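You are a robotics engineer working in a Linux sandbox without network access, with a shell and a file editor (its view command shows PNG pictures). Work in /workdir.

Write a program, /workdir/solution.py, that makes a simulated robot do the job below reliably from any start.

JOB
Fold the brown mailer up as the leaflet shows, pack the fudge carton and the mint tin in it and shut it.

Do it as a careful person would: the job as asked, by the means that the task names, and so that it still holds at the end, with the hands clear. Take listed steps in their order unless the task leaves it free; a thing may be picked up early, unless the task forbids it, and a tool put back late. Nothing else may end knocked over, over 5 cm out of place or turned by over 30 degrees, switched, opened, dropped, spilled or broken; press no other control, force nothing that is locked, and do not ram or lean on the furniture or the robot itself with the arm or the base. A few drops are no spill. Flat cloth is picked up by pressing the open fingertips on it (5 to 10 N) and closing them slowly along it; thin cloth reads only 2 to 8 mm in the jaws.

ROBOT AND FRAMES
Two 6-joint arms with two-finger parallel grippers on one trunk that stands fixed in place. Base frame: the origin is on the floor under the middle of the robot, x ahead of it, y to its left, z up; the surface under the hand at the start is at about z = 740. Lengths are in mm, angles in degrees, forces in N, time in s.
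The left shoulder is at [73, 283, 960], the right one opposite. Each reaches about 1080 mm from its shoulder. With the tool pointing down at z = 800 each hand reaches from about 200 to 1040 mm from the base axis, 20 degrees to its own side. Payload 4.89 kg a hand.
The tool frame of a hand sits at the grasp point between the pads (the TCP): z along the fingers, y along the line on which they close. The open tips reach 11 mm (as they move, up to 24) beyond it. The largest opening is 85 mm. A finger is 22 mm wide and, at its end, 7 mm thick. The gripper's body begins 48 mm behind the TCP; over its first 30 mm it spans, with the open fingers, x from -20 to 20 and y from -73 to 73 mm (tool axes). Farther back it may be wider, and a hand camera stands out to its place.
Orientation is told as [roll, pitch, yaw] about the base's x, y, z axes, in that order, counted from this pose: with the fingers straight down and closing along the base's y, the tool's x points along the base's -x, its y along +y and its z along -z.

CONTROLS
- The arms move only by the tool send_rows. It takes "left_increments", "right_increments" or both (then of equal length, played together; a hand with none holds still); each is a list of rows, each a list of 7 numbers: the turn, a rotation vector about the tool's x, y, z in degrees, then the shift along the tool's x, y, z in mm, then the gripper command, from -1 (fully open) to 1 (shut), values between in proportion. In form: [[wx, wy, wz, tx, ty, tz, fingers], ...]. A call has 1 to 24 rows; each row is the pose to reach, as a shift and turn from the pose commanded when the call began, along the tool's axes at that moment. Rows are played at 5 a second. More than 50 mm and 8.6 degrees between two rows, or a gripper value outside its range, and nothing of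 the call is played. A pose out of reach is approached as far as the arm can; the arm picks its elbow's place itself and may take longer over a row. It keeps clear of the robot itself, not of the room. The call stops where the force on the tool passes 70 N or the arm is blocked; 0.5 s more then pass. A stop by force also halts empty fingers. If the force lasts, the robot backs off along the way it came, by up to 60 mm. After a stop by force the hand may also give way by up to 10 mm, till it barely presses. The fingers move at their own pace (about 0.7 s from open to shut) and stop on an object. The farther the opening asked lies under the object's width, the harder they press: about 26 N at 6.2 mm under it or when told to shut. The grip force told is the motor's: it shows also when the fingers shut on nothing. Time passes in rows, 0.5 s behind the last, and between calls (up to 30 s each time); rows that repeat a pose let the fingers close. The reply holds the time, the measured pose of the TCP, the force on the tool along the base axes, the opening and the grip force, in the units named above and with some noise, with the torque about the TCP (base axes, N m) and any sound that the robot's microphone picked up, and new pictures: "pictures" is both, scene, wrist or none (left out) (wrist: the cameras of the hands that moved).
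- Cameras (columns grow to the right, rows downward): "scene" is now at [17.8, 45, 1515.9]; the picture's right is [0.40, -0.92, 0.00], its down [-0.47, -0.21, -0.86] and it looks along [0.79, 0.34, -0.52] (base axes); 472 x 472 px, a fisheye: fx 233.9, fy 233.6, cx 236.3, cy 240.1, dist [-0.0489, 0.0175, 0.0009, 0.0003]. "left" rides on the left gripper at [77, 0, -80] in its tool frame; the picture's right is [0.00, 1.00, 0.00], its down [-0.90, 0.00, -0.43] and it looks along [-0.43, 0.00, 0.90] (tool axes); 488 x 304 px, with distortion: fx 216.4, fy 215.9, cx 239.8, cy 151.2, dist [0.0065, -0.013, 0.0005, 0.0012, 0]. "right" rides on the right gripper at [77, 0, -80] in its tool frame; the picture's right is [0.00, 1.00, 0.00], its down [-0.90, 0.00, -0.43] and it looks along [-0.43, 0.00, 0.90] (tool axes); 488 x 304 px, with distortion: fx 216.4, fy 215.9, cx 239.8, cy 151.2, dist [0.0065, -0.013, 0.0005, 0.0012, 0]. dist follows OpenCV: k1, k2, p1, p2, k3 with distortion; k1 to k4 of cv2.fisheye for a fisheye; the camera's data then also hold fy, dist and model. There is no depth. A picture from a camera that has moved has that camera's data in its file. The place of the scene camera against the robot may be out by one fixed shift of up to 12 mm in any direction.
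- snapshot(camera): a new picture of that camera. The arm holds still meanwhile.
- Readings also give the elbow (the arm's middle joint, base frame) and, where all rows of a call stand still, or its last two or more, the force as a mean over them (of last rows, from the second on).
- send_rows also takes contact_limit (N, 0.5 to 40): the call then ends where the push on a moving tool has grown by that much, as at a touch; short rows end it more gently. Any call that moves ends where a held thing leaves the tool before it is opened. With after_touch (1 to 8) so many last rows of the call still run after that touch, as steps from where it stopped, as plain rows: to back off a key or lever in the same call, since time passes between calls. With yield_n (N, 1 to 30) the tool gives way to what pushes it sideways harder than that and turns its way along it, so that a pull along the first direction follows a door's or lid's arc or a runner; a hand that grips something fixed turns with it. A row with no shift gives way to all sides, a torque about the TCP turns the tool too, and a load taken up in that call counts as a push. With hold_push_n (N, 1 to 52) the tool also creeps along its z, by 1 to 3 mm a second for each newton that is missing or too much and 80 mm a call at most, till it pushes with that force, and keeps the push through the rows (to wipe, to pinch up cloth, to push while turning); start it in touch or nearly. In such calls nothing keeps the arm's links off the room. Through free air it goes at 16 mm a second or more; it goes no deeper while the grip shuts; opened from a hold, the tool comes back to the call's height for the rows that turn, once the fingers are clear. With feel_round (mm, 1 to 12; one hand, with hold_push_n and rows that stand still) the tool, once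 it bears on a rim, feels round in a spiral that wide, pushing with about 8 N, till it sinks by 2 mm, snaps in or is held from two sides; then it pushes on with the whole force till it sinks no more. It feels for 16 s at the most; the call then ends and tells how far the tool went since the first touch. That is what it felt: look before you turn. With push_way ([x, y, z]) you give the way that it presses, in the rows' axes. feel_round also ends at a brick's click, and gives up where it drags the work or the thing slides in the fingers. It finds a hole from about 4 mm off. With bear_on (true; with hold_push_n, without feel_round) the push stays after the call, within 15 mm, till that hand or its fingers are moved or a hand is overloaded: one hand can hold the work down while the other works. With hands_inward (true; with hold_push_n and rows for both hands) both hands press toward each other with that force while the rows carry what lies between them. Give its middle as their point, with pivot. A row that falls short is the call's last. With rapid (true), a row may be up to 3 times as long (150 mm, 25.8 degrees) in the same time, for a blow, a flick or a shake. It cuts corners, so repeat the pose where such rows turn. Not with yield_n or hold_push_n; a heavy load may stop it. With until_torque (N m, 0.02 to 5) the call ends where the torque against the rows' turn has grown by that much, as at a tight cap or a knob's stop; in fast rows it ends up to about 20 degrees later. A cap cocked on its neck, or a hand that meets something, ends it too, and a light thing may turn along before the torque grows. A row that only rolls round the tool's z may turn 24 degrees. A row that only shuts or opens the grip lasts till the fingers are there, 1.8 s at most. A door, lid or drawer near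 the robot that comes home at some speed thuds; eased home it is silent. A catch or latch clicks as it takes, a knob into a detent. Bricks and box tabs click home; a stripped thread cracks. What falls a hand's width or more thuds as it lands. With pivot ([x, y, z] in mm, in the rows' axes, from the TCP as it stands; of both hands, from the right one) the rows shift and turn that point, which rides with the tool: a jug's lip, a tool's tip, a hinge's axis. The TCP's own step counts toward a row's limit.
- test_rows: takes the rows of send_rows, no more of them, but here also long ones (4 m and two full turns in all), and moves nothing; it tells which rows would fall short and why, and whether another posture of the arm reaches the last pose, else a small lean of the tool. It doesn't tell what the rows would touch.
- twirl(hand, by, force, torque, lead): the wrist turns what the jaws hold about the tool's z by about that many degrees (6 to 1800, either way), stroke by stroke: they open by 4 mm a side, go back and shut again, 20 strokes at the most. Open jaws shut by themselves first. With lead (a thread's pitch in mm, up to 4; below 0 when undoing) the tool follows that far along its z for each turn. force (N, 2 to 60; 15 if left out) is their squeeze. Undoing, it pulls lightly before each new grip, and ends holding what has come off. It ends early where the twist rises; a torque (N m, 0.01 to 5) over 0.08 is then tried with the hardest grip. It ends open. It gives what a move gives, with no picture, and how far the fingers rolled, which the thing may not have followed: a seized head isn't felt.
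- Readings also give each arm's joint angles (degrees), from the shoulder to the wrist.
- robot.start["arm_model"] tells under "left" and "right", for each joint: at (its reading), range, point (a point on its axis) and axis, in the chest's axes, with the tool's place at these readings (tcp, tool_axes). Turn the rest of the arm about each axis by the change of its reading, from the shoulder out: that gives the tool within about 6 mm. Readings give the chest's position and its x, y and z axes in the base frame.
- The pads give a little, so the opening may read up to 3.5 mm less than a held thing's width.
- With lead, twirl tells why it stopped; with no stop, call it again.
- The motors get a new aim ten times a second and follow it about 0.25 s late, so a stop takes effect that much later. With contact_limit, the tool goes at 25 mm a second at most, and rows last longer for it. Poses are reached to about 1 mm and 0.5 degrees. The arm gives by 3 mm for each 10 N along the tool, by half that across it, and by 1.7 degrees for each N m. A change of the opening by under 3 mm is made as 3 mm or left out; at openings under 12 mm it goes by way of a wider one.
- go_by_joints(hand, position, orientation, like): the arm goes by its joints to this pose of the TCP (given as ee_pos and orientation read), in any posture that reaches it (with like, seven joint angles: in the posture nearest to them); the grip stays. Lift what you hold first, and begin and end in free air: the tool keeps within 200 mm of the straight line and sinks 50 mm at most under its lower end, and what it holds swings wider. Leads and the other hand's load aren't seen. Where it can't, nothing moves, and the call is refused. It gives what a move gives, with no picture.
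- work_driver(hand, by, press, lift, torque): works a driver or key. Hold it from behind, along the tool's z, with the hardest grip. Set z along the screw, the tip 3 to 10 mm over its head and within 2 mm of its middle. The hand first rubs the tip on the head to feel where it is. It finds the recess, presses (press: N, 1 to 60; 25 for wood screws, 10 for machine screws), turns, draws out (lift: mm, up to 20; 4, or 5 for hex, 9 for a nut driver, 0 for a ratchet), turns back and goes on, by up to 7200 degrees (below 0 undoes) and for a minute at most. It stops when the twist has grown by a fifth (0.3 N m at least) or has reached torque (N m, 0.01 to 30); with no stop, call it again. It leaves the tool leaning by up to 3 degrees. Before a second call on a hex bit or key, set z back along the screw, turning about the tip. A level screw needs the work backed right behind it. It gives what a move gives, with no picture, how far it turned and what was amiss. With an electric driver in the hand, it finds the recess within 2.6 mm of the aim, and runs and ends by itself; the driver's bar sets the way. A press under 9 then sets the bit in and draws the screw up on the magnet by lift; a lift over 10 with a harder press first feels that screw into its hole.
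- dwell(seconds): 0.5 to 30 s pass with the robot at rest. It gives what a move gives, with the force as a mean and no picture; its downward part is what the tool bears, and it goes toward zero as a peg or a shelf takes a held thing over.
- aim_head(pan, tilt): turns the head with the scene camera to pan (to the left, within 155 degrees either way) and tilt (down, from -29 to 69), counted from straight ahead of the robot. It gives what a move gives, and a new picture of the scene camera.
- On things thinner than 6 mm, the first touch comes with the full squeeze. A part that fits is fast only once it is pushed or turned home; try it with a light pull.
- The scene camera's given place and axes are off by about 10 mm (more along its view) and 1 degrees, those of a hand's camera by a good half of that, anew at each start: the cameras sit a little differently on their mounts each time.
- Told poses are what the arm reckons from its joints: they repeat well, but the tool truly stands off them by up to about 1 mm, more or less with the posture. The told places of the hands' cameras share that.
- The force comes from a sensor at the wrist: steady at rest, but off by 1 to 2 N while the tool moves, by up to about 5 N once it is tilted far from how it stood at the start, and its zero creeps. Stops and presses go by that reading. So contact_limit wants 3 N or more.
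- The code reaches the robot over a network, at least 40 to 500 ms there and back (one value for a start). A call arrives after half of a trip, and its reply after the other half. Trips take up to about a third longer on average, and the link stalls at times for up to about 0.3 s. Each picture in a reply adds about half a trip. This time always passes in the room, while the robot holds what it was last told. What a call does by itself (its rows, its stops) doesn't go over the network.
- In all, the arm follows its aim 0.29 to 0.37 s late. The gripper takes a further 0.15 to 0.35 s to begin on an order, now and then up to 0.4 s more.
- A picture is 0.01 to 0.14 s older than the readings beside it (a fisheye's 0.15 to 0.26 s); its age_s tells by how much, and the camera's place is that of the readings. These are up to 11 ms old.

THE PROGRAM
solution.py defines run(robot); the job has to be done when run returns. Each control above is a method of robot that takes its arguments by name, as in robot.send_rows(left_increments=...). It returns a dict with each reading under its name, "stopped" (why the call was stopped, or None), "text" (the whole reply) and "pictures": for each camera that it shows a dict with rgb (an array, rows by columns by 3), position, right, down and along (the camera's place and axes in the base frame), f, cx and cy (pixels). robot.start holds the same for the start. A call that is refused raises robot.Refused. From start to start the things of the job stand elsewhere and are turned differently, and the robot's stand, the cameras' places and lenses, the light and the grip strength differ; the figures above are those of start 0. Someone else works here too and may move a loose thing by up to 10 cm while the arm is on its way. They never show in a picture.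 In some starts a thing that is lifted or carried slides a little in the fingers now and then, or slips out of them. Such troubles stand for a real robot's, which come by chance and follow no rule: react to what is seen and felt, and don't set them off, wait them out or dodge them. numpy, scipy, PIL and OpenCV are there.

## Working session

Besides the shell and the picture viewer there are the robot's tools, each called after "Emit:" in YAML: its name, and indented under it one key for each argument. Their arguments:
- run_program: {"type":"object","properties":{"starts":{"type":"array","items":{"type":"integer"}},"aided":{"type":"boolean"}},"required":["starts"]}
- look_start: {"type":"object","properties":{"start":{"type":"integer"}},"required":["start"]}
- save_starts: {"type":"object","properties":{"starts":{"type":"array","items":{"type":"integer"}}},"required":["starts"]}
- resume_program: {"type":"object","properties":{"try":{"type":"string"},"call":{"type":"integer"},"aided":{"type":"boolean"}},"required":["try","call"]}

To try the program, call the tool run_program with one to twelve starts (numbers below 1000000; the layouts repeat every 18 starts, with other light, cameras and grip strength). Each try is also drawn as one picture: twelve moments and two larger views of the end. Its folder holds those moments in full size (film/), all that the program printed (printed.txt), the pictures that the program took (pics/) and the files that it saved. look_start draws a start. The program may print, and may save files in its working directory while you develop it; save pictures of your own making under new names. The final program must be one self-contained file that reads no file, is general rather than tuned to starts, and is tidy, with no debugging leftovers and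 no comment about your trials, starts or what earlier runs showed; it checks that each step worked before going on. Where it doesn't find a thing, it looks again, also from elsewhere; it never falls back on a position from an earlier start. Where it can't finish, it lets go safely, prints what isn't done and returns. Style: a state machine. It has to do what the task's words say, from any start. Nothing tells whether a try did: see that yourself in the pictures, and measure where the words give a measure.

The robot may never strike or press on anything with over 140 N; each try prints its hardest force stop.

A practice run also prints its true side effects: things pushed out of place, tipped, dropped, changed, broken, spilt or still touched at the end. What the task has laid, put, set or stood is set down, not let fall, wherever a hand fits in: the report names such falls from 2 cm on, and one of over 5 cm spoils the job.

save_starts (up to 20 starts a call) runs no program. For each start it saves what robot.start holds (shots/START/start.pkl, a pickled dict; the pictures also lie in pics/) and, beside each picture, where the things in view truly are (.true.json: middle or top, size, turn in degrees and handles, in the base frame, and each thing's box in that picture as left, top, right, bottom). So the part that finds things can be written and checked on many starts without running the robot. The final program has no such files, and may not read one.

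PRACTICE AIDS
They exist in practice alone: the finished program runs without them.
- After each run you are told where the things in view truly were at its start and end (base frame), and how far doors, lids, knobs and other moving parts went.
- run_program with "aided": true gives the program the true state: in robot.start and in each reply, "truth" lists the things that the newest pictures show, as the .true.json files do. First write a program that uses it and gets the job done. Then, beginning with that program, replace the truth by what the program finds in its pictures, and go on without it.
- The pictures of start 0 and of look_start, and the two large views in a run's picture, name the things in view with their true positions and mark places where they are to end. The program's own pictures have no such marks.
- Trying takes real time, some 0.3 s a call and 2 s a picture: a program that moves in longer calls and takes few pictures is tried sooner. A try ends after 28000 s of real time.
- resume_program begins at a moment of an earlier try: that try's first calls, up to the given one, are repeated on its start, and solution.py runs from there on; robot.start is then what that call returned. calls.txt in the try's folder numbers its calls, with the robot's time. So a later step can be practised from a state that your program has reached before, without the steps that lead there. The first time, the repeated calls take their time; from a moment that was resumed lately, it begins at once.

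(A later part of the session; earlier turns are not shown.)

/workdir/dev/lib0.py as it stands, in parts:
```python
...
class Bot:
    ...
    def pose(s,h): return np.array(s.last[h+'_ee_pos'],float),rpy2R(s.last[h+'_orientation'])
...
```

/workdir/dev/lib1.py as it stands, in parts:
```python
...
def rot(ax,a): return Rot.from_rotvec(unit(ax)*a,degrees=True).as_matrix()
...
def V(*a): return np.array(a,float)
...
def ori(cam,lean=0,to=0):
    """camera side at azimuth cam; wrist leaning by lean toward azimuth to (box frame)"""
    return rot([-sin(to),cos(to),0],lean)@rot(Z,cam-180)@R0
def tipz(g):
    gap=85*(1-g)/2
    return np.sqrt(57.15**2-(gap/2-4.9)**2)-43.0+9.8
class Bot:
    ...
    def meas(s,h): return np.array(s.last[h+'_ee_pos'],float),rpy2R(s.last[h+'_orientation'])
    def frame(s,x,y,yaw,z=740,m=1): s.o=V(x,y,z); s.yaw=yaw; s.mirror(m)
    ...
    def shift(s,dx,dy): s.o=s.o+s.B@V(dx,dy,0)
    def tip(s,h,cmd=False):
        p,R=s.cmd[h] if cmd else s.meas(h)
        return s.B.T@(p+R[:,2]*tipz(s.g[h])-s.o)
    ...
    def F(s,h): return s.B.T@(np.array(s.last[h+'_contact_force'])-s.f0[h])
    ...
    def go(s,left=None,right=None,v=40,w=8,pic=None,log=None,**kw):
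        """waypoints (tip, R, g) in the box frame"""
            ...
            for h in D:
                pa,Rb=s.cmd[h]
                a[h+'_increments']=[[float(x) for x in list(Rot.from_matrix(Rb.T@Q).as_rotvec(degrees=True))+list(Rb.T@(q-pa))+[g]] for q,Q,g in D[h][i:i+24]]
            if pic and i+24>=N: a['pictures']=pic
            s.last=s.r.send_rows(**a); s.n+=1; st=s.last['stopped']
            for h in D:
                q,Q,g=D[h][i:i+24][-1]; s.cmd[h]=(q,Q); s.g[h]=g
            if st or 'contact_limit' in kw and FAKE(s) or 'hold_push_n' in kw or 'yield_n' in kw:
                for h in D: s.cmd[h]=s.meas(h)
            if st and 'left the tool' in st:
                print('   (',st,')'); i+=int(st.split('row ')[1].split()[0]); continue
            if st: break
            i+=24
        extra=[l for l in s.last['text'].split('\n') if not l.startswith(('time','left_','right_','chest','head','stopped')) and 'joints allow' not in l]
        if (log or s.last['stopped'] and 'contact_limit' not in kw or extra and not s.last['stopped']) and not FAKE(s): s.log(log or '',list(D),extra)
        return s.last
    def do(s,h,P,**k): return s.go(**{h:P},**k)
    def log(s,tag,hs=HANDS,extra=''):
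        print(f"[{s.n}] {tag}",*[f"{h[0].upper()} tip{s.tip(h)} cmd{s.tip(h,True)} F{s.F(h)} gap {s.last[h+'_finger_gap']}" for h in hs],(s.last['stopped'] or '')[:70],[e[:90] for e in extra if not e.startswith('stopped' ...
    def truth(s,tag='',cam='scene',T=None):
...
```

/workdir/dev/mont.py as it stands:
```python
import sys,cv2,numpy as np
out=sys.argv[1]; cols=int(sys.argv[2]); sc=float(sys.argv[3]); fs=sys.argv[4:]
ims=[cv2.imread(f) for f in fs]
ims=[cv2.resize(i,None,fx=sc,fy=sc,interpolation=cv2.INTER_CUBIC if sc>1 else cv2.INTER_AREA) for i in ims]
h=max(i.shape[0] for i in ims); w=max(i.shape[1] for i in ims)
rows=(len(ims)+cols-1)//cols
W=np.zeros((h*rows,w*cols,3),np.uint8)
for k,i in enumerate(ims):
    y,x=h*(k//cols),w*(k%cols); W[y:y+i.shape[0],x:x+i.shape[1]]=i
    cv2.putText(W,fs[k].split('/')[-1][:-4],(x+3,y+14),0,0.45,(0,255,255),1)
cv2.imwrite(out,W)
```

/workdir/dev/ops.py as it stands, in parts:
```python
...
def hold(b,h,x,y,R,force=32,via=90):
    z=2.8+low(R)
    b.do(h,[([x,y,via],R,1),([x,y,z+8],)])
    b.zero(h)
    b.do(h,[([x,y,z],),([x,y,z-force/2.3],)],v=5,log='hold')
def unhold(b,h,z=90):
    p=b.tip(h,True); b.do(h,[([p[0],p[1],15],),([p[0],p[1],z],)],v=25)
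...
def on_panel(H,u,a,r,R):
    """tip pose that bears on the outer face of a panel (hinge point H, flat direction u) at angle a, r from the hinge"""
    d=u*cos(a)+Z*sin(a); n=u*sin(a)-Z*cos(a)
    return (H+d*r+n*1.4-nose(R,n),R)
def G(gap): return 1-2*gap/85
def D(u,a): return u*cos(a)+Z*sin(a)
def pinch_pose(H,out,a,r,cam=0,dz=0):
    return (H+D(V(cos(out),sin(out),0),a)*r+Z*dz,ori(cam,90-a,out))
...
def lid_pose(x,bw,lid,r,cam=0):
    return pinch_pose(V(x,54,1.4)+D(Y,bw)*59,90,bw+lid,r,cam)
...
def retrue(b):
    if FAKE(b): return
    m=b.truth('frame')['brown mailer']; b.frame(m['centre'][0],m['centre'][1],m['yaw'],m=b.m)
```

View /workdir/start0/pics/000_scene.png

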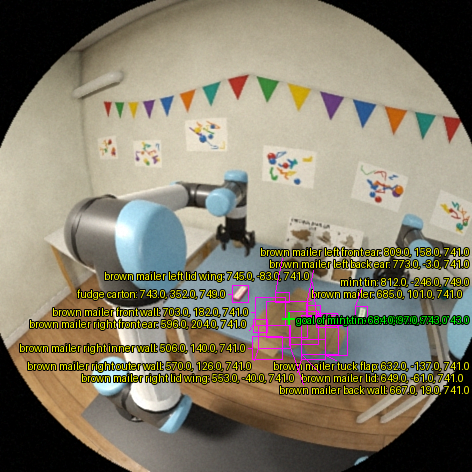

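```bash
cd /workdir/runs; for r in 019 020 021 022; do echo "## $r"; ls ${r}_start0 ${r}_start0/pics | head -40 | tr '\n' ' '; echo; tail -32 ${r}_start0/printed.txt | cut -c1-220; done
```

```text
## 019
019_start0: calls.txt film film.png pics printed.txt solution.py  019_start0/pics: 174_right.json 174_right.png 174_scene.json 174_scene.png 175_scene.json 175_scene.png 177_scene.json 177_scene.png 179_scene.json 179_scene.png 180_right.json 180_right.png 181_scene.json 181_scene.png 182_right.json 182_right.png 183_scene.json 183_scene.png 184_right.json 184_right.png 185_scene.json 185_scene.png 186_right.json 186_right.png 187_scene.json 187_scene.png 188_right.json 188_right.png 189_scene.json 189_scene.png 190_right.json 
  TRUTH frame (array([0., 1., 1.]), 0.0, 0) BW=53 FW=65 LBE=0 LFE=-1 LIW=0 LOW=0 L=1 RBE=104 RFE=110 RIW=58 RLW=0 ROW=99 RWT=14 TF=5
[2] turned R tip[46.  -0.8 73. ] cmd[46. -0. 74.] F[ 1.1 -0.3  1. ] gap 0.0  
  TRUTH  (array([0., 0., 1.]), 0.0, 0) BW=53 FW=65 LBE=0 LFE=-1 LIW=0 LOW=0 L=1 RBE=102 RFE=108 RIW=60 RLW=0 ROW=98 RWT=14 TF=5
[4] open R tip[72.   0.1 62.4] cmd[71.6 -0.  61.9] F[ 0.2 -0.8  3.7] gap 55.1  
  TRUTH  (array([0., 0., 1.]), 0.0, 0) BW=54 FW=65 LBE=0 LFE=-1 LIW=0 LOW=0 L=1 RBE=74 RFE=83 RIW=89 RLW=0 ROW=67 RWT=16 TF=5
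[6] 95 R tip[64.6  0.2 55.3] cmd[64.4 -0.  54.5] F[0.6 0.7 3. ] gap 58.0  
  TRUTH  (array([0., 0., 1.]), 0.0, 0) BW=53 FW=65 LBE=0 LFE=-1 LIW=0 LOW=0 LWT=0 L=1 RBE=85 RFE=83 RIW=89 RLW=0 ROW=76 RWT=15
[8] 115 R tip[65.2  0.4 42.9] cmd[65.8 -0.  41.1] F[ 0.2 -0.9  6.9] gap 54.7  
  TRUTH  (array([0., 0., 1.]), 0.0, 0) BW=54 FW=65 LBE=0 LFE=-1 LIW=0 LOW=0 LWT=0 L=1 RBE=82 RFE=83 RIW=91 RLW=0 ROW=73 RWT=14
[10] 135 R tip[69.5  0.9 32.1] cmd[69.9 -0.  29.3] F[-1.6 -0.9  8.6] gap 54.0  
  TRUTH  (array([0., 0., 1.]), 0.0, 0) BW=55 FW=65 LBE=0 LFE=-1 LIW=0 LLW=0 LOW=0 LWT=0 L=1 RBE=75 RFE=83 RIW=95 ROW=68 RWT=12
[12] 155 R tip[74.8  0.9 24.3] cmd[75.9 -0.  20.7] F[-2.2  0.2  9.6] gap 54.7  
  TRUTH  (array([0., 0., 1.]), 0.0, 0) BW=56 FW=65 LBE=0 LFE=-1 LIW=0 LLW=0 LOW=0 L=1 RBE=74 RFE=83 RIW=92 ROW=65 RWT=15 TF=5
[14] 170 R tip[79.2  1.2 22.4] cmd[81.4 -0.  17. ] F[-3.8  0.7 13.2] gap 54.7  
  TRUTH  (array([0., 0., 1.]), 0.0, 0) BW=56 FW=65 LBE=0 LFE=-1 LIW=0 LOW=0 L=1 RBE=72 RFE=83 RIW=92 ROW=64 RWT=16 TF=5
[16] 180 R tip[82.9  0.9 21.9] cmd[85.3 -0.  15.5] F[-5.1 -1.5 15.8] gap 54.7  
  TRUTH  (array([0., 0., 1.]), 0.0, 0) BW=57 FW=65 LBE=0 LFE=-1 LIW=0 LOW=0 L=1 RBE=70 RFE=83 RIW=91 ROW=60 RWT=17 TF=5
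[18] squeeze R tip[85.   2.  22.2] cmd[85.   2.  22.2] F[ 0.6 -1.2  4.8] gap 54.4 stopped in row 1 (right hand): the held thing left the tool; the comma 
  TRUTH  (array([0., 1., 1.]), 0.0, 0) BW=58 FW=65 LBE=0 LFE=-1 LIW=0 LOW=0 L=1 RBE=70 RFE=83 RIW=93 ROW=58 RWT=16 TF=5
[20] off R tip[ 84.8   2.  101.1] cmd[ 84.8   2.  101.1] F[-0.4  0.2 -0.7] gap 25.9 stopped in row 6 (right hand): the held thing left the tool; the comma 
  TRUTH  (array([0., 1., 1.]), 0.0, 0) BW=58 FW=65 LBE=0 LFE=-1 LIW=0 LOW=0 LWT=0 L=1 RBE=73 RFE=83 RIW=54 RLW=0 ROW=51 RWT=7
## 020
020_start0: calls.txt film film.png pics printed.txt solution.py  020_start0/pics: 199_scene.json 199_scene.png 200_scene.json 200_scene.png 203_right.json 203_right.png 204_scene.json 204_scene.png 206_scene.json 206_scene.png 207_right.json 207_right.png 208_scene.json 208_scene.png 209_right.json 209_right.png 210_scene.json 210_scene.png 211_right.json 211_right.png 212_scene.json 212_scene.png 213_right.json 213_right.png 214_scene.json 214_scene.png 215_right.json 215_right.png 216_scene.json 216_scene.png 217_right.json 
  TRUTH frame (array([0., 2., 1.]), 0.0, 0) BW=58 FW=65 LBE=0 LFE=-1 LIW=0 LOW=0 L=1 RBE=73 RFE=83 RIW=54 RLW=0 ROW=51 RWT=7 TF=5
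[4] upright R tip[64.8 -0.4 86.8] cmd[65.2 -0.  86.2] F[ 0.5 -0.3 -1.3] gap 85.3  
  TRUTH  (array([-11.,   1.,   2.]), 0.0, 0) BW=58 FW=65 LBE=0 LFE=-1 LOW=0 LWT=0 L=0 RBE=82 RFE=83 RIW=55 RLW=0 ROW=77 RWT=7
[6] narrow R tip[73.  -0.8 75.1] cmd[73.  -0.  74.8] F[-0.5 -0.3 -0.3] gap 58.3  
  TRUTH  (array([-11.,   0.,   2.]), 0.0, 0) BW=58 FW=65 LBE=0 LFE=-1 LOW=1 LWT=0 L=0 RBE=82 RFE=83 RIW=55 RLW=0 ROW=77 RWT=7
[8] (51, 35, 57) R tip[66.6  0.1 68.2] cmd[66.3 -0.  67.3] F[ 0.2  0.2 -0.6] gap 58.3  
  TRUTH  (array([-14.,   1.,   1.]), 0.0, 0) BW=58 FW=65 LBE=0 LFE=-1 LOW=1 LWT=0 L=0 RBE=82 RFE=83 RIW=72 RLW=0 ROW=77 RWT=10
[10] (48, 15, 52) R tip[64.  -0.2 55.8] cmd[64.5 -0.  54.7] F[0.4 0.4 0. ] gap 52.9  
  TRUTH  (array([-14.,   1.,   1.]), 0.0, 0) BW=58 FW=65 LBE=0 LFE=-1 LLW=0 LOW=0 LWT=0 L=0 RBE=82 RFE=83 RIW=95 RLW=0 ROW=77 RWT=13
[12] (33, 6, 46) R tip[65.8  0.8 40.7] cmd[66.7 -0.  35.4] F[-0.5 -0.2  9.3] gap 49.0  
  TRUTH  (array([4., 2., 1.]), -1.0, 0) BW=60 FW=65 LBE=0 LFE=-1 LIW=0 LOW=0 LWT=0 L=0 RBE=101 RFE=101 RIW=108 RLW=0 ROW=95 RWT=6
[14] (22, 0, 30) R tip[72.9  0.5 28.3] cmd[74.6 -0.  22. ] F[-1.6 -1.6 11.5] gap 35.3  
  TRUTH  (array([1., 1., 1.]), 0.0, 0) BW=61 FW=65 LBE=0 LFE=-1 LIW=0 LOW=0 L=0 RBE=90 RFE=90 RIW=118 ROW=90 RWT=24 TF=5
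[16] (18, 0, 20) R tip[76.4  0.8 26.5] cmd[79.6 -0.  18. ] F[-6.2 -0.4 15.1] gap 33.8  
  TRUTH  (array([3., 2., 2.]), 0.0, 0) BW=61 FW=65 LBE=0 LFE=-1 LIW=0 LLW=0 LOW=0 L=0 RBE=90 RFE=90 RIW=116 ROW=90 RWT=28 TF=5
[18] 13 R tip[79.7  0.8 25.6] cmd[83.1 -0.  17. ] F[-7.  -1.8 16.3] gap 33.5  
  TRUTH  (array([6., 1., 1.]), 0.0, 0) BW=62 FW=65 LBE=0 LFE=-1 LIW=0 LLW=0 LOW=0 L=0 RBE=90 RFE=89 RIW=114 ROW=90 RWT=31 TF=5
[20] squeeze R tip[81.8  0.7 25.5] cmd[84.8 -0.  17. ] F[-7.  -0.7 17. ] gap 33.5  
  TRUTH  (array([8., 2., 1.]), 0.0, 0) BW=62 FW=65 LBE=0 LFE=-1 LIW=0 LLW=0 LOW=0 L=0 RBE=89 RFE=89 RIW=113 ROW=89 RWT=32 TF=5
   ( stopped in row 6 (right hand): the held thing left the tool; the commanded pose is now the measured one )
[22] off R tip[84.8 -0.9 97.3] cmd[84.8 -0.9 97.3] F[ 0.6 -0.  -0.9] gap 25.6 stopped in row 6 (right hand): the held thing left the tool; the comma 
  TRUTH  (array([4., 2., 1.]), 0.0, 0) BW=61 FW=65 LBE=0 LFE=-1 LIW=0 LOW=1 LWT=1 L=0 RBE=82 RFE=83 RIW=67 RLW=0 ROW=55 RWT=15
## 021
021_start0: calls.txt film film.png pics printed.txt solution.py  021_start0/pics: 037_scene.json 037_scene.png 038_scene.json 038_scene.png 050_scene.json 050_scene.png 052_scene.json 052_scene.png 054_scene.json 054_scene.png 056_scene.json 056_scene.png 058_scene.json 058_scene.png 060_scene.json 060_scene.png 064_scene.json 064_scene.png 066_scene.json 066_scene.png 068_scene.json 068_scene.png 070_scene.json 070_scene.png 072_scene.json 072_scene.png 074_scene.json 074_scene.png 081_scene.json 081_scene.png 083_scene.json 
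[4] hold R tip[24.8 44.1  8.1] cmd[25.  44.  -6.8] F[10.2 -2.1 38.3] gap 0.0  
[9] over 142 L tip[ 24.2 -27.3  31.2] cmd[ 25.  -25.6  30.2] F[-0.3 -8.2  3.5] gap 0.0  
  TRUTH  (array([-1.,  1.,  2.]), 0.0, 1) BW=1 FW=142 LBE=0 LFE=-15 LLW=0 LOW=0 L=0 RBE=0 RFE=-15 RIW=-0 RLW=0 ROW=0 RWT=-0
  TRUTH rest (array([-1.,  1.,  2.]), 0.0, 0) BW=0 FW=82 LBE=0 LFE=-1 LLW=0 LOW=0 L=0 RBE=0 RFE=-1 RIW=-0 RLW=0 ROW=0 RWT=-0
[13] over 155 L tip[ 22.3 -24.6  29.5] cmd[ 22.3 -24.6  29.5] F[ 1.9 -1.1  6. ] gap 0.0 stopped in row 10 (right hand): the force on the tool passed its limit ['stops so far: 1, the hardest at 70 N']
  TRUTH  (array([-3.,  6.,  1.]), 0.0, 0) BW=0 FW=141 LBE=0 LFE=-16 LLW=0 LOW=1 L=-0 RBE=1 RFE=-16 RIW=-0 RLW=0 ROW=0 RWT=-0
[15]  L tip[ 25.3 -85.5  35.5] cmd[ 25.  -84.7  37.5] F[0.5 0.1 0.5] gap 0.0  ['stops so far: 1, the hardest at 70 N']
  TRUTH rest (array([-3.,  6.,  1.]), 0.0, 0) BW=0 FW=82 LBE=0 LFE=-6 LLW=0 LOW=0 L=-0 RBE=1 RFE=-6 RIW=-0 RLW=0 ROW=0 RWT=-0
[17] over 165 L tip[ 23.8 -14.5  21.2] cmd[ 25.  -13.4  14.4] F[ 2.7 -6.9 18.6] gap 0.0  ['stops so far: 1, the hardest at 70 N']
  TRUTH  (array([-5., 17.,  1.]), 1.0, 0) BW=0 FW=149 LBE=0 LFE=-33 LLW=0 LOW=0 L=-0 RBE=1 RFE=-33 RIW=-0 RLW=0 ROW=0 RWT=-0
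[19]  L tip[ 25.6 -85.6  34.9] cmd[ 25.  -84.7  37.5] F[0.2 0.3 0.6] gap 0.0  ['stops so far: 1, the hardest at 70 N']
  TRUTH rest (array([-5., 17.,  1.]), 1.0, 0) BW=0 FW=85 LBE=0 LFE=-16 LLW=0 LOW=0 L=-0 RBE=1 RFE=-16 RIW=-0 RLW=0 ROW=0 RWT=-0
[21] over 165 L tip[ 25.  -15.1  18.9] cmd[ 25.  -13.4  14.4] F[ 1.8 -6.2 14.4] gap 0.0  ['stops so far: 1, the hardest at 70 N']
  TRUTH  (array([-5., 20.,  1.]), 1.0, 0) BW=0 FW=151 LBE=0 LFE=-44 LLW=0 LOW=0 L=-0 RBE=1 RFE=-44 RIW=-0 RLW=0 ROW=0 RWT=-0
[23]  L tip[ 26.4 -86.   35.5] cmd[ 25.  -84.7  37.5] F[0.3 0.3 0.3] gap 0.0  ['stops so far: 1, the hardest at 70 N']
  TRUTH rest (array([-5., 20.,  1.]), 1.0, 0) BW=0 FW=90 LBE=0 LFE=-23 LLW=0 LOW=0 L=-0 RBE=1 RFE=-23 RIW=-0 RLW=0 ROW=0 RWT=-0
[25] over 172 L tip[24.1 -8.6 15.6] cmd[25.  -6.7  9.5] F[-0.9 -6.1 15.9] gap 0.0  ['stops so far: 1, the hardest at 70 N']
  TRUTH  (array([-7., 26.,  1.]), 2.0, 0) BW=0 FW=154 LBE=0 LFE=-54 LOW=0 LWT=0 L=0 RBE=1 RFE=-54 RIW=-0 RLW=0 ROW=0 RWT=-0
[27]  L tip[ 25.6 -85.5  35.8] cmd[ 25.  -84.7  37.5] F[0.7 0.6 0.9] gap 0.0  ['stops so far: 1, the hardest at 70 N']
  TRUTH rest (array([-7., 26.,  1.]), 2.0, 0) BW=0 FW=91 LBE=0 LFE=-27 LOW=0 LWT=0 L=0 RBE=1 RFE=-27 RIW=-0 RLW=0 ROW=0 RWT=-0
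[29] over 179 L tip[23.8 -2.4 11.7] cmd[25.  -0.7  4.4] F[-0.2 -5.8 19.2] gap 0.0  ['stops so far: 1, the hardest at 70 N']
  TRUTH  (array([-9., 36.,  1.]), 2.0, 0) BW=0 FW=158 LBE=1 LFE=-68 LOW=0 LWT=0 L=-0 RBE=1 RFE=-68 RIW=-0 RLW=0 ROW=0 RWT=-0
[31]  L tip[ 26.4 -85.8  35.7] cmd[ 25.  -84.7  37.5] F[0.1 0.2 0.7] gap 0.0  ['stops so far: 1, the hardest at 70 N']
  TRUTH rest (array([-9., 36.,  1.]), 2.0, 0) BW=0 FW=92 LBE=1 LFE=-32 LOW=0 LWT=0 L=-0 RBE=1 RFE=-32 RIW=-0 RLW=0 ROW=0 RWT=-0
[33]  L tip[24.2 -3.2 10.2] cmd[25.  -0.7  4.4] F[-0.5 -7.8 15.8] gap 0.0  ['stops so far: 1, the hardest at 70 N']
[34]  L tip[ 26.1 -85.8  36. ] cmd[ 25.  -84.7  37.5] F[0.3 0.1 0.2] gap 0.0  ['stops so far: 1, the hardest at 70 N']
[35]  L tip[24.5 -3.3  9.3] cmd[25.  -0.7  4.4] F[ 2.  -7.6 14.9] gap 0.0  ['stops so far: 1, the hardest at 70 N']
[36]  L tip[ 25.7 -85.4  35.9] cmd[ 25.  -84.7  37.5] F[1.1 0.8 1.5] gap 0.0  ['stops so far: 1, the hardest at 70 N']
[37] over 179 L tip[24.9 -3.   7.9] cmd[25.  -0.7  4.4] F[ 0.2 -5.8 11.6] gap 0.0  ['stops so far: 1, the hardest at 70 N']
  TRUTH  (array([-12.,  50.,   1.]), 4.0, 0) BW=0 FW=146 LBE=1 LFE=-33 LOW=0 LWT=0 L=-0 RBE=1 RFE=-33 RIW=-0 RLW=0 ROW=0 RWT=-0
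[39]  L tip[ 25.7 -85.4  35.4] cmd[ 25.  -84.7  37.5] F[0.3 0.4 0. ] gap 0.0  ['stops so far: 1, the hardest at 70 N']
  TRUTH rest (array([-12.,  50.,   1.]), 4.0, 0) BW=0 FW=92 LBE=1 LFE=-32 LOW=0 LWT=0 L=-0 RBE=1 RFE=-32 RIW=-0 RLW=0 ROW=0 RWT=-0
## 022
022_start0: calls.txt film film.png pics printed.txt solution.py  022_start0/pics: 023_scene.json 023_scene.png 025_scene.json 025_scene.png 027_scene.json 027_scene.png 030_scene.json 030_scene.png 032_scene.json 032_scene.png 035_scene.json 035_scene.png 037_scene.json 037_scene.png 046_scene.json 046_scene.png 048_scene.json 048_scene.png 053_scene.json 053_scene.png 055_scene.json 055_scene.png 060_scene.json 060_scene.png 062_scene.json 062_scene.png 065_scene.json 065_scene.png 067_scene.json 067_scene.png 070_scene.json 
  TRUTH frame (array([-0.9,  3.9,  2. ]), -0.6, 0) BW=0 FW=44 LBE=0 LFE=0 LIW=-0 LOW=0 LWT=-0 RBE=0 RFE=0 RIW=-0 ROW=0 RWT=-0
120 0 1 [119.7] [61.2]
120 0 1 [120.0] [64.9]
120 0 1 [120.0] [66.9]
120 0 3 [120.2] [69.5]
120 10 1 [119.8] [70.6]
120 30 1 [120.0] [70.8]
135 0 1 [135.2] [74.8]
135 0 1 [134.9] [76.8]
135 0 3 [135.5] [79.2]
135 15 1 [135.1] [80.1]
```

```bash
cd /workdir; ls runs/020_start0/film; python3 dev/mont.py /tmp/m.png 2 1.5 runs/020_start0/pics/203_right.png runs/020_start0/pics/211_right.png runs/020_start0/pics/215_right.png runs/020_start0/pics/219_right.png; ls runs/020_start0/pics | tr '\n' ' '
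```

```text
00_211s.png
01_225s.png
02_244s.png
03_244s.png
04_252s.png
05_257s.png
06_260s.png
07_266s.png
08_268s.png
09_270s.png
10_274s.png
11_274s.png
199_scene.json 199_scene.png 200_scene.json 200_scene.png 203_right.json 203_right.png 204_scene.json 204_scene.png 206_scene.json 206_scene.png 207_right.json 207_right.png 208_scene.json 208_scene.png 209_right.json 209_right.png 210_scene.json 210_scene.png 211_right.json 211_right.png 212_scene.json 212_scene.png 213_right.json 213_right.png 214_scene.json 214_scene.png 215_right.json 215_right.png 216_scene.json 216_scene.png 217_right.json 217_right.png 218_scene.json 218_scene.png 219_right.json 219_right.png 220_scene.json 220_scene.png 221_right.json 221_right.png 222_scene.json 222_scene.png 
```

View /workdir/runs/020_start0/film.png

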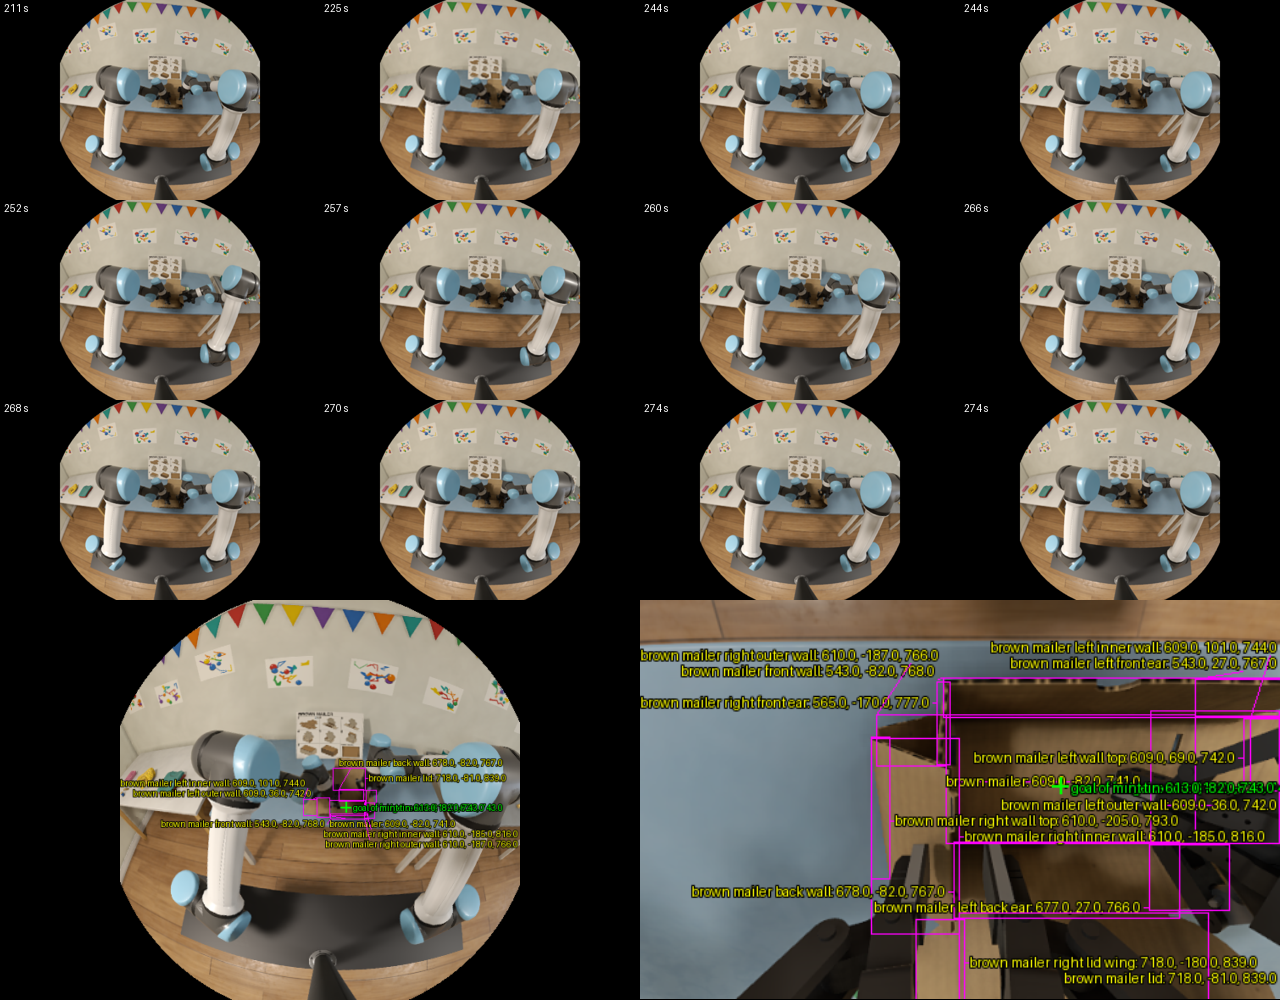

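```bash
cd /workdir/dev; python3 - <<'E'
import re
s=open('lib1.py').read()
s=s.replace("""                for h in D: s.cmd[h]=s.meas(h)
            if st and""","""                for h in (HANDS if st else D): s.cmd[h]=s.meas(h)
            if st and""")
open('lib1.py','w').write(s)
E
cat > ops3.py <<'E'
def dwell(b,t):
    b.r.dwell(seconds=t); b.n+=1
def fw_pose(a,x=30,r=28,cam=0,dz=0):
    return pinch_pose(V(x,-54,1.4),-90,a,r,cam,dz)
def tilted(pose,t):
    Q=rot(X,t); H=V(0,-54,1.4)
    return (H+Q@(pose[0]-H),Q@pose[1])+tuple(pose[2:])
def opened(pose,gap):
    p,R=pose[:2]; return (p-R[:,2]*(tipz(1)-tipz(G(gap))),R,G(gap))
def walls(b,F,K,C):
    b.do(F,[fw_pose(a,dz=-1.5) for a in(60,90,120,135,147)]+[(None,)],w=6,log='over'); dwell(b,10); b.truth()
    b.do(F,[fw_pose(a,dz=-1) for a in(120,100,80)],w=6)
    b.frame(*C,m=b.m); b.do(F,[fw_pose(80),(None,)],v=25); b.truth('at C')
    b.do(F,[fw_pose(a) for a in(65,50,36)]+[(None,)]*2,w=4,log='present',pic='both'); b.truth('present')
E
cat > e10.py <<'E'
def run(robot):
    b=Bot(robot); b.frame(685,101,167.6); F,K='left','right'
    if FAKE(b): b.do(F,fw_pose(45)+(1,)); b.do(K,([30,30,3],ori(0,15,90),1))
    else: b.shift(-0.9,3.9)
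    unhold(b,K); b.do(K,([30,520,250],ori(0)))
    walls(b,F,K,(660,60,180))
E
./mk lib1.py model.py ops.py ops2.py ops3.py e10.py; python3 off.py; cat ../runs/014_start0/calls.txt | sed -n 1,20p | cut -c1-120
```

```text
  step  6
  step at C 8
  step present 9
worst (np.float64(21.626748850741592), 'Llink-table+10', 5) t 25 {'left': array([ -7.,  41.,   0., 112., 144.,  37., -11.]), 'right': array([-14.,  -1.,   0., 110., 109.,  90.,  -1.])}
1 1.3 s aim_head
2 3.3 s send_rows
3 6.5 s send_rows
4 8.2 s send_rows
5 9.7 s send_rows
6 12.1 s send_rows
7 15.4 s send_rows
8 16.9 s send_rows
9 17.1 s snapshot
10 19.3 s send_rows
11 21.7 s send_rows
12 21.8 s snapshot
13 23.8 s send_rows
14 23.9 s snapshot
15 25.5 s send_rows
16 28.9 s send_rows
17 31.4 s send_rows
18 31.6 s snapshot
19 34.0 s send_rows
20 34.2 s snapshot
```

```bash
cd /workdir/dev; cat >> ops3.py <<'E'
    t=26
    if not FAKE(b):
        c=b.B.T@(V(*b.T['lid']['centre'])-b.o); t=np.degrees(np.arctan2(c[2]-1.4,c[1]+54)); print('lid',c,np.hypot(c[2]-1.4,c[1]+54),'tilt',t,b.F(F))
    p=tilted(lid_pose(30,0,0,91),t)[0]; R=ori(0,min(55,90-t),90); d=D(Y,t)
    b.do(K,[(p+d*90+Z*30,R,-1),opened((p+d*70,R),85)])
    b.do(K,[opened((p,R),85),(None,)],v=12,log='swallow',pic='wrist'); b.truth()
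    b.do(K,[(p,R,1),(None,),(None,),(None,)],log='pinch'); b.truth()
    b.go(**{F:[fw_pose(a) for a in(46,56,66,66,66,66)],K:[tilted(lid_pose(30,a,l,91),u) for a,l,u in((10,5,t*.75),(22,3,t*.5),(35,0,t*.25),(50,0,0),(65,-8,0),(65,-8,0))]},w=4,v=15,log='65'); b.truth()
    for P in(((90,-30),),((105,-38),(120,-45)),((135,-52),(149,-60))):
        b.do(K,[lid_pose(30,a,l,91) for a,l in P]+[(None,)],v=10,w=5,log=str(P[-1])); b.truth()
    dwell(b,10); b.truth()
    b.do(K,[lid_pose(30,a,l,91) for a,l in((135,-52),(120,-45),(105,-36),(88,-26))]+[(None,)],v=12,w=5,log='back'); b.truth()
    b.do(K,[opened(lid_pose(30,88,-26,91),40),(None,),(None,),opened(lid_pose(30,88,-26,190),40)]); b.truth('rest')
    b.do(F,[fw_pose(80),(None,None,G(45)),(None,),(None,)]); b.truth('rest')
E
cat > e10.py <<'E'
def run(robot):
    b=Bot(robot); b.frame(685,101,167.6); F,K='left','right'
    if FAKE(b): b.do(F,fw_pose(45)+(1,))
    else: retrue(b)
    b.do(K,([30,520,250],ori(0)))
    walls(b,F,K,(660,60,180))
E
./mk lib1.py model.py ops.py ops2.py ops3.py e10.py; python3 off.py
```

```text
  step  4
  step at C 6
  step present 7
  step  9
  step  10
  step  11
  step  12
  step  13
  step  14
  step  15
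  step  16
  step rest 17
  step rest 18
worst (np.float64(21.626748850741592), 'Llink-table+10', 3) t 43 {'left': array([ 12.,  35.,   0., 102., 139.,  80.,  12.]), 'right': array([  7.,  19.,   0.,  96., 119.,  62.,   8.])}
```

Emit:
resume_program:
  try: "014_start0"
  call: 16
  aided: true

```text
start 0: the program ran to its end; ended at 92 s after 31 calls; force stops 0; side effects: none; picture: runs/023_start0/film.png
truly, at the start (base frame, mm): brown mailer middle [685.0, 101.0, 741.0], turned 168.0 degrees; fudge carton middle [743.0, 352.0, 749.0], turned 175.0 degrees; brown mailer inside top [684.0, 97.0, 743.0], turned 168.0 degrees; mint tin middle [812.0, -246.0, 749.0], turned 172.0 degrees; brown mailer tuck flap middle [632.0, -137.0, 741.0], turned to -0.0 degrees (shut 90.0, open 0.0); brown mailer left lid wing middle [745.0, -83.0, 741.0], turned to 0.0 degrees (shut 90.0, open 0.0); brown mailer lid middle [649.0, -61.0, 741.0], turned to -0.0 degrees (shut 90.0, open 0.0); brown mailer right front ear middle [596.0, 204.0, 741.0], turned to -0.0 degrees (shut 90.0, open 0.0); brown mailer front wall middle [703.0, 182.0, 741.0], turned to 0.0 degrees (shut 90.0, open 0.0); brown mailer left back ear middle [773.0, -3.0, 741.0], turned to 0.0 degrees (shut 90.0, open 0.0); brown mailer right lid wing middle [553.0, -40.0, 741.0], turned to 0.0 degrees (shut 90.0, open 0.0); brown mailer back wall middle [667.0, 19.0, 741.0], turned to -0.0 degrees (shut 90.0, open 0.0); brown mailer right outer wall middle [570.0, 126.0, 741.0], turned to -0.0 degrees (shut 90.0, open 0.0); brown mailer left front ear middle [809.0, 158.0, 741.0], turned to -0.0 degrees (shut 90.0, open 0.0); brown mailer right wall top middle [538.0, 133.0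, 741.0], turned to -0.0 degrees (shut 90.0, open 0.0); brown mailer right inner wall middle [506.0, 140.0, 741.0], turned to -0.0 degrees (shut 90.0, open 0.0)
truly, at the end (base frame, mm): brown mailer middle [659.0, 60.0, 741.0], turned -180.0 degrees; fudge carton middle [743.0, 352.0, 749.0], turned 175.0 degrees; brown mailer inside top [659.0, 56.0, 743.0], turned -180.0 degrees; mint tin middle [812.0, -246.0, 749.0], turned 172.0 degrees; brown mailer front wall middle [659.0, 119.0, 770.0], turned to 79.4 degrees (shut 90.0, open 0.0); brown mailer right front ear middle [551.0, 122.0, 769.0], turned to -7.5 degrees (shut 90.0, open 0.0); brown mailer tuck flap middle [660.0, -105.0, 885.0], turned to -22.6 degrees (shut 90.0, open 0.0); brown mailer right outer wall middle [541.0, 59.0, 742.0], turned to 0.7 degrees (shut 90.0, open 0.0); brown mailer left front ear middle [768.0, 122.0, 769.0], turned to -7.5 degrees (shut 90.0, open 0.0); brown mailer right wall top middle [508.0, 59.0, 742.0], turned to -0.0 degrees (shut 90.0, open 0.0); brown mailer back wall middle [660.0, -20.0, 756.0], turned to 29.4 degrees (shut 90.0, open 0.0); brown mailer right back ear middle [551.0, -19.0, 755.0], turned to 0.1 degrees (shut 90.0, open 0.0); brown mailer left outer wall middle [777.0, 60.0, 742.0], turned to 0.7 degrees (shut 90.0, open 0.0); brown mailer right inner wall middle [476.0, 59.0, 743.0], turned to -0.0 degrees (shut 90.0, open 0.0); brown mailer lid middle [660.0, -66.0, 819.0], turned to 37.5 degrees (shut 90.0, open 0.0); brown mailer right lid wing middle [561.0, -67.0, 819.0], turned to 0.0 degrees (shut 90.0, open 0.0)
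truly, parts that move: brown mailer tuck flap turns from 90 (shut) to 0 (open) degrees: -0 at the start, -45.5 to 11.9 on the way, -22.6 at the end; brown mailer left lid wing turns from 90 (shut) to 0 (open) degrees: 0 at the start, 0 to 0 on the way, 0 at the end; brown mailer lid turns from 90 (shut) to 0 (open) degrees: -0 at the start, -0 to 69.6 on the way, 37.5 at the end; brown mailer right front ear turns from 90 (shut) to 0 (open) degrees: -0 at the start, -24 to -0 on the way, -7.5 at the end; brown mailer front wall turns from 90 (shut) to 0 (open) degrees: 0 at the start, 0 to 146.7 on the way, 79.4 at the end; brown mailer left back ear turns from 90 (shut) to 0 (open) degrees: 0 at the start, 0 to 0 on the way, 0 at the end; brown mailer right lid wing turns from 90 (shut) to 0 (open) degrees: 0 at the start, 0 to 0.1 on the way, 0 at the end; brown mailer back wall turns from 90 (shut) to 0 (open) degrees: -0 at the start, -0.4 to 66 on the way, 29.4 at the end
 RBE=0 RFE=0 RIW=-0 ROW=0 RWT=-0
[3] over L tip[ 28.7 -30.1  19.3] cmd[ 30.  -30.5  15.1] F[ 0.5 -2.8  9.9] gap 4.7  
  TRUTH  (array([-0.2,  1. ,  1. ]), 0.0, 0) BW=0 FW=147 LBE=0 LFE=-24 LOW=0 LWT=0 L=0 RBE=0 RFE=-24 RIW=-0 ROW=0 RWT=0
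  TRUTH at C (array([0., 0., 2.]), 0.0, 0) BW=-0 FW=80 LBE=0 LFE=-11 LIW=0 LOW=0 LWT=0 RBE=0 RFE=-11 RIW=-0 ROW=0 RWT=-0
[9] present L tip[ 30.3 -76.4  17.7] cmd[ 30.  -76.7  17.9] F[1.5 0.2 1.1] gap 2.9  
  TRUTH present (array([ 0., -2., 13.]), 0.0, 12) BW=-0 FW=48 LBE=0 LFE=-4 LIW=0 LOW=0 L=0 RBE=0 RFE=-4 RIW=-0 ROW=0 RWT=-0
lid [ -0. 160.  46.] 218.598170166175 tilt 11.772565534327544 [1.5 0.2 1.1]
[12] swallow R tip[ 30.6 209.3  60.9] cmd[ 30. 210.  62.] F[ 0.6 -1.  -0.6] gap 85.3  
  TRUTH  (array([ 0., -2., 13.]), 0.0, 12) BW=-0 FW=48 LFE=-4 LLW=0 LOW=0 L=0 RBE=0 RFE=-4 RLW=0 ROW=0 RWT=-0 TF=0
[14] pinch R tip[ 30.9 199.1  53.2] cmd[ 30.  198.6  54. ] F[-1.  -0.2  1. ] gap 4.3  
  TRUTH  (array([ 1., -2.,  5.]), 0.0, 3) BW=6 FW=40 LFE=-4 LLW=0 LOW=0 L=13 RBE=0 RFE=-4 RLW=0 ROW=0 RWT=-0 TF=12
[16] 65 L tip[ 29.6 -67.6  26.4] cmd[ 30.  -65.4  27. ] F[ 0.4 -7.  -1.3] gap 2.9 R tip[ 29.7 131.1 132.7] cmd[ 30.  128.5 131.2] F[0.2 6.7 5.4] gap 3.6  
  TRUTH  (array([ 0., -4.,  1.]), 0.0, 0) BW=52 FW=68 LFE=-8 LLW=0 LOW=1 L=10 RBE=0 RFE=-8 RLW=0 ROW=1 RWT=-0 TF=-5
[18] (90, -30) R tip[ 29.6 103.5 145.8] cmd[ 30.   99.5 139.2] F[ 3.6 11.  19.1] gap 4.3  
  TRUTH  (array([ 0., -4.,  2.]), 0.0, 0) BW=63 FW=68 LFE=-8 LLW=0 LOW=1 L=10 RBE=0 RFE=-8 RLW=0 ROW=1 RWT=-0 TF=-12
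[20] (120, -45) R tip[ 30.1  49.9 142.8] cmd[ 30.   48.1 140.4] F[-1.6  4.6  8.1] gap 7.2  
  TRUTH  (array([ 0., -3.,  2.]), 0.0, 0) BW=58 FW=68 LFE=-8 LLW=0 LOW=1 L=50 RBE=0 RFE=-8 RLW=0 ROW=1 RWT=-0 TF=-32
[22] (149, -60) R tip[ 30.3   5.8 123.7] cmd[ 30.    5.  122.8] F[-0.2  2.9  6.5] gap 8.6  
  TRUTH  (array([ 0., -2.,  1.]), 0.0, 0) BW=66 FW=67 LFE=-8 LLW=0 LOW=1 L=68 RBE=0 RFE=-8 RLW=0 ROW=1 RWT=-0 TF=-44
  TRUTH  (array([ 0., -2.,  2.]), 0.0, 0) BW=66 FW=67 LFE=-8 LLW=0 LOW=1 L=70 RBE=0 RFE=-8 RLW=0 ROW=1 RWT=-0 TF=-46
[26] back R tip[ 30.1  98.8 139.2] cmd[ 30.   98.8 140.7] F[0.1 0.9 0.4] gap 5.0  
  TRUTH  (array([ 0., -1.,  2.]), 0.0, 0) BW=42 FW=67 LFE=-8 LLW=0 LOW=1 L=46 RBE=0 RFE=-8 RLW=0 ROW=1 RWT=-0 TF=-28
  TRUTH rest (array([0., 0., 2.]), 0.0, 0) BW=30 FW=66 LFE=-8 LOW=1 L=38 RBE=0 RFE=-8 RIW=-0 RLW=0 ROW=1 RWT=-0 TF=-23
  TRUTH rest (array([1., 0., 1.]), 0.0, 0) BW=29 FW=79 LFE=-8 LOW=1 L=38 RBE=0 RFE=-8 RIW=-0 RLW=0 ROW=1 RWT=-0 TF=-23
```

```bash
cd /workdir/dev
cat > ops3.py <<'E'
def dwell(b,t):
    b.r.dwell(seconds=t); b.n+=1
def fw_pose(a,x=30,r=28,cam=0,dz=0):
    return pinch_pose(V(x,-54,1.4),-90,a,r,cam,dz)
def opened(pose,gap):
    p,R=pose[:2]; return (p-R[:,2]*(tipz(1)-tipz(G(gap))),R,G(gap))
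def crank_pose(be,f,x=30):
    return pinch_pose(V(x,54,1.4)+D(-Y,be)*108,-90,be+f,28)
def walls(b,F,K):
    hold(b,K,30,88,ori(0,40,90),22)
    for P in(((20,45),(45,40)),((70,28),(90,18)),((112,8),)):
        b.do(F,[crank_pose(*a) for a in P]+[(None,)],v=14,w=5,log=str(P[-1])); b.truth()
    dwell(b,6)
    b.do(F,[crank_pose(*a) for a in((90,15),(70,25),(58,30))],v=14,w=5)
    p=b.tip(K,True); b.do(K,[(p+Z*16,),(p+V(0,170,150),),(p+V(0,330,150),)]); b.truth('free')
    b.do(F,[crank_pose(*a) for a in((40,38),(20,55),(0,78))]+[(None,)],v=14,w=5,log='down'); b.truth()
    H=V(20,54,1.4); P=lambda a,l:on_panel(H,Y,a,45,ori(90,l,90))
    b.do(K,[([20,300,45],ori(90,55,90)),([20,150,32],)])
    b.do(K,[P(50,55),(None,)],v=12,log='under'); b.truth()
    for A in(((70,55),(90,50)),((105,44),(120,37)),((135,32),(150,28))):
        b.do(K,[P(*a) for a in A]+[(None,)],v=8,w=5,log=str(A[-1]),pic='both' if A[-1][0]>140 else None); b.truth()
    dwell(b,10); b.truth(); b.log('dwelt')
    b.do(K,[P(*a) for a in((135,32),(120,37),(105,44),(90,50),(75,55))]+[([20,200,45],)],v=10,w=5); b.truth('rest')
E
cat > e10.py <<'E'
def run(robot):
    b=Bot(robot); b.frame(685,101,167.6); F,K='left','right'
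    if FAKE(b): b.do(F,fw_pose(45)+(1,))
    else: retrue(b)
    b.do(K,([30,520,250],ori(0)))
    b.frame(660,60,180); b.do(F,[fw_pose(45),(None,)],v=25); retrue(b)
    walls(b,F,K)
E
./mk lib1.py model.py ops.py ops2.py ops3.py e10.py; python3 off.py | grep -v step
```

```text
   CHECK call 8: 1 link-body
   CHECK call 9: 3 link-body
   CHECK call 13: 13 Rcam-table+10
[18] dwelt L tip[ 30.  -59.8  28.8] cmd[ 30.  -59.8  28.8] F[0. 0. 0.] gap 0.0 R tip[20.  17.4 24.2] cmd[20.  17.4 24.2] F[0. 0. 0.] gap 0.0  
worst (np.float64(1.4683035760529726), 'link-body', 8) t 45 {'left': array([ 11.,  34.,   0., 103., 139.,  78.,  11.]), 'right': array([  -7.,   39.,    0.,  110.,  139.,   36., -102.])}
```

```bash
cd /workdir/dev; sed -i 's/hold(b,K,30,88,ori(0,40,90),22)/hold(b,K,-10,90,ori(0,48,90),20)/; s/((112,8),)/((112,2),)/; s/(\[20,300,45\],ori(90,55,90))/([20,300,60],ori(90,55,90))/; s/(\[20,150,32\],)/([20,150,38],)/; s/\[P(50,55),(None,)\]/[P(55,53),(None,)]/' ops3.py; ./mk lib1.py model.py ops.py ops2.py ops3.py e10.py; python3 off.py | grep -v step
```

```text
[18] dwelt L tip[ 30.  -59.8  28.8] cmd[ 30.  -59.8  28.8] F[0. 0. 0.] gap 0.0 R tip[20.  17.4 24.2] cmd[20.  17.4 24.2] F[0. 0. 0.] gap 0.0  
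worst (np.float64(18.10666003835638), 'Rlink-table+10', 5) t 45 {'left': array([ 11.,  34.,   0., 103., 139.,  78.,  11.]), 'right': array([  -7.,   39.,    0.,  110.,  139.,   36., -102.])}
```

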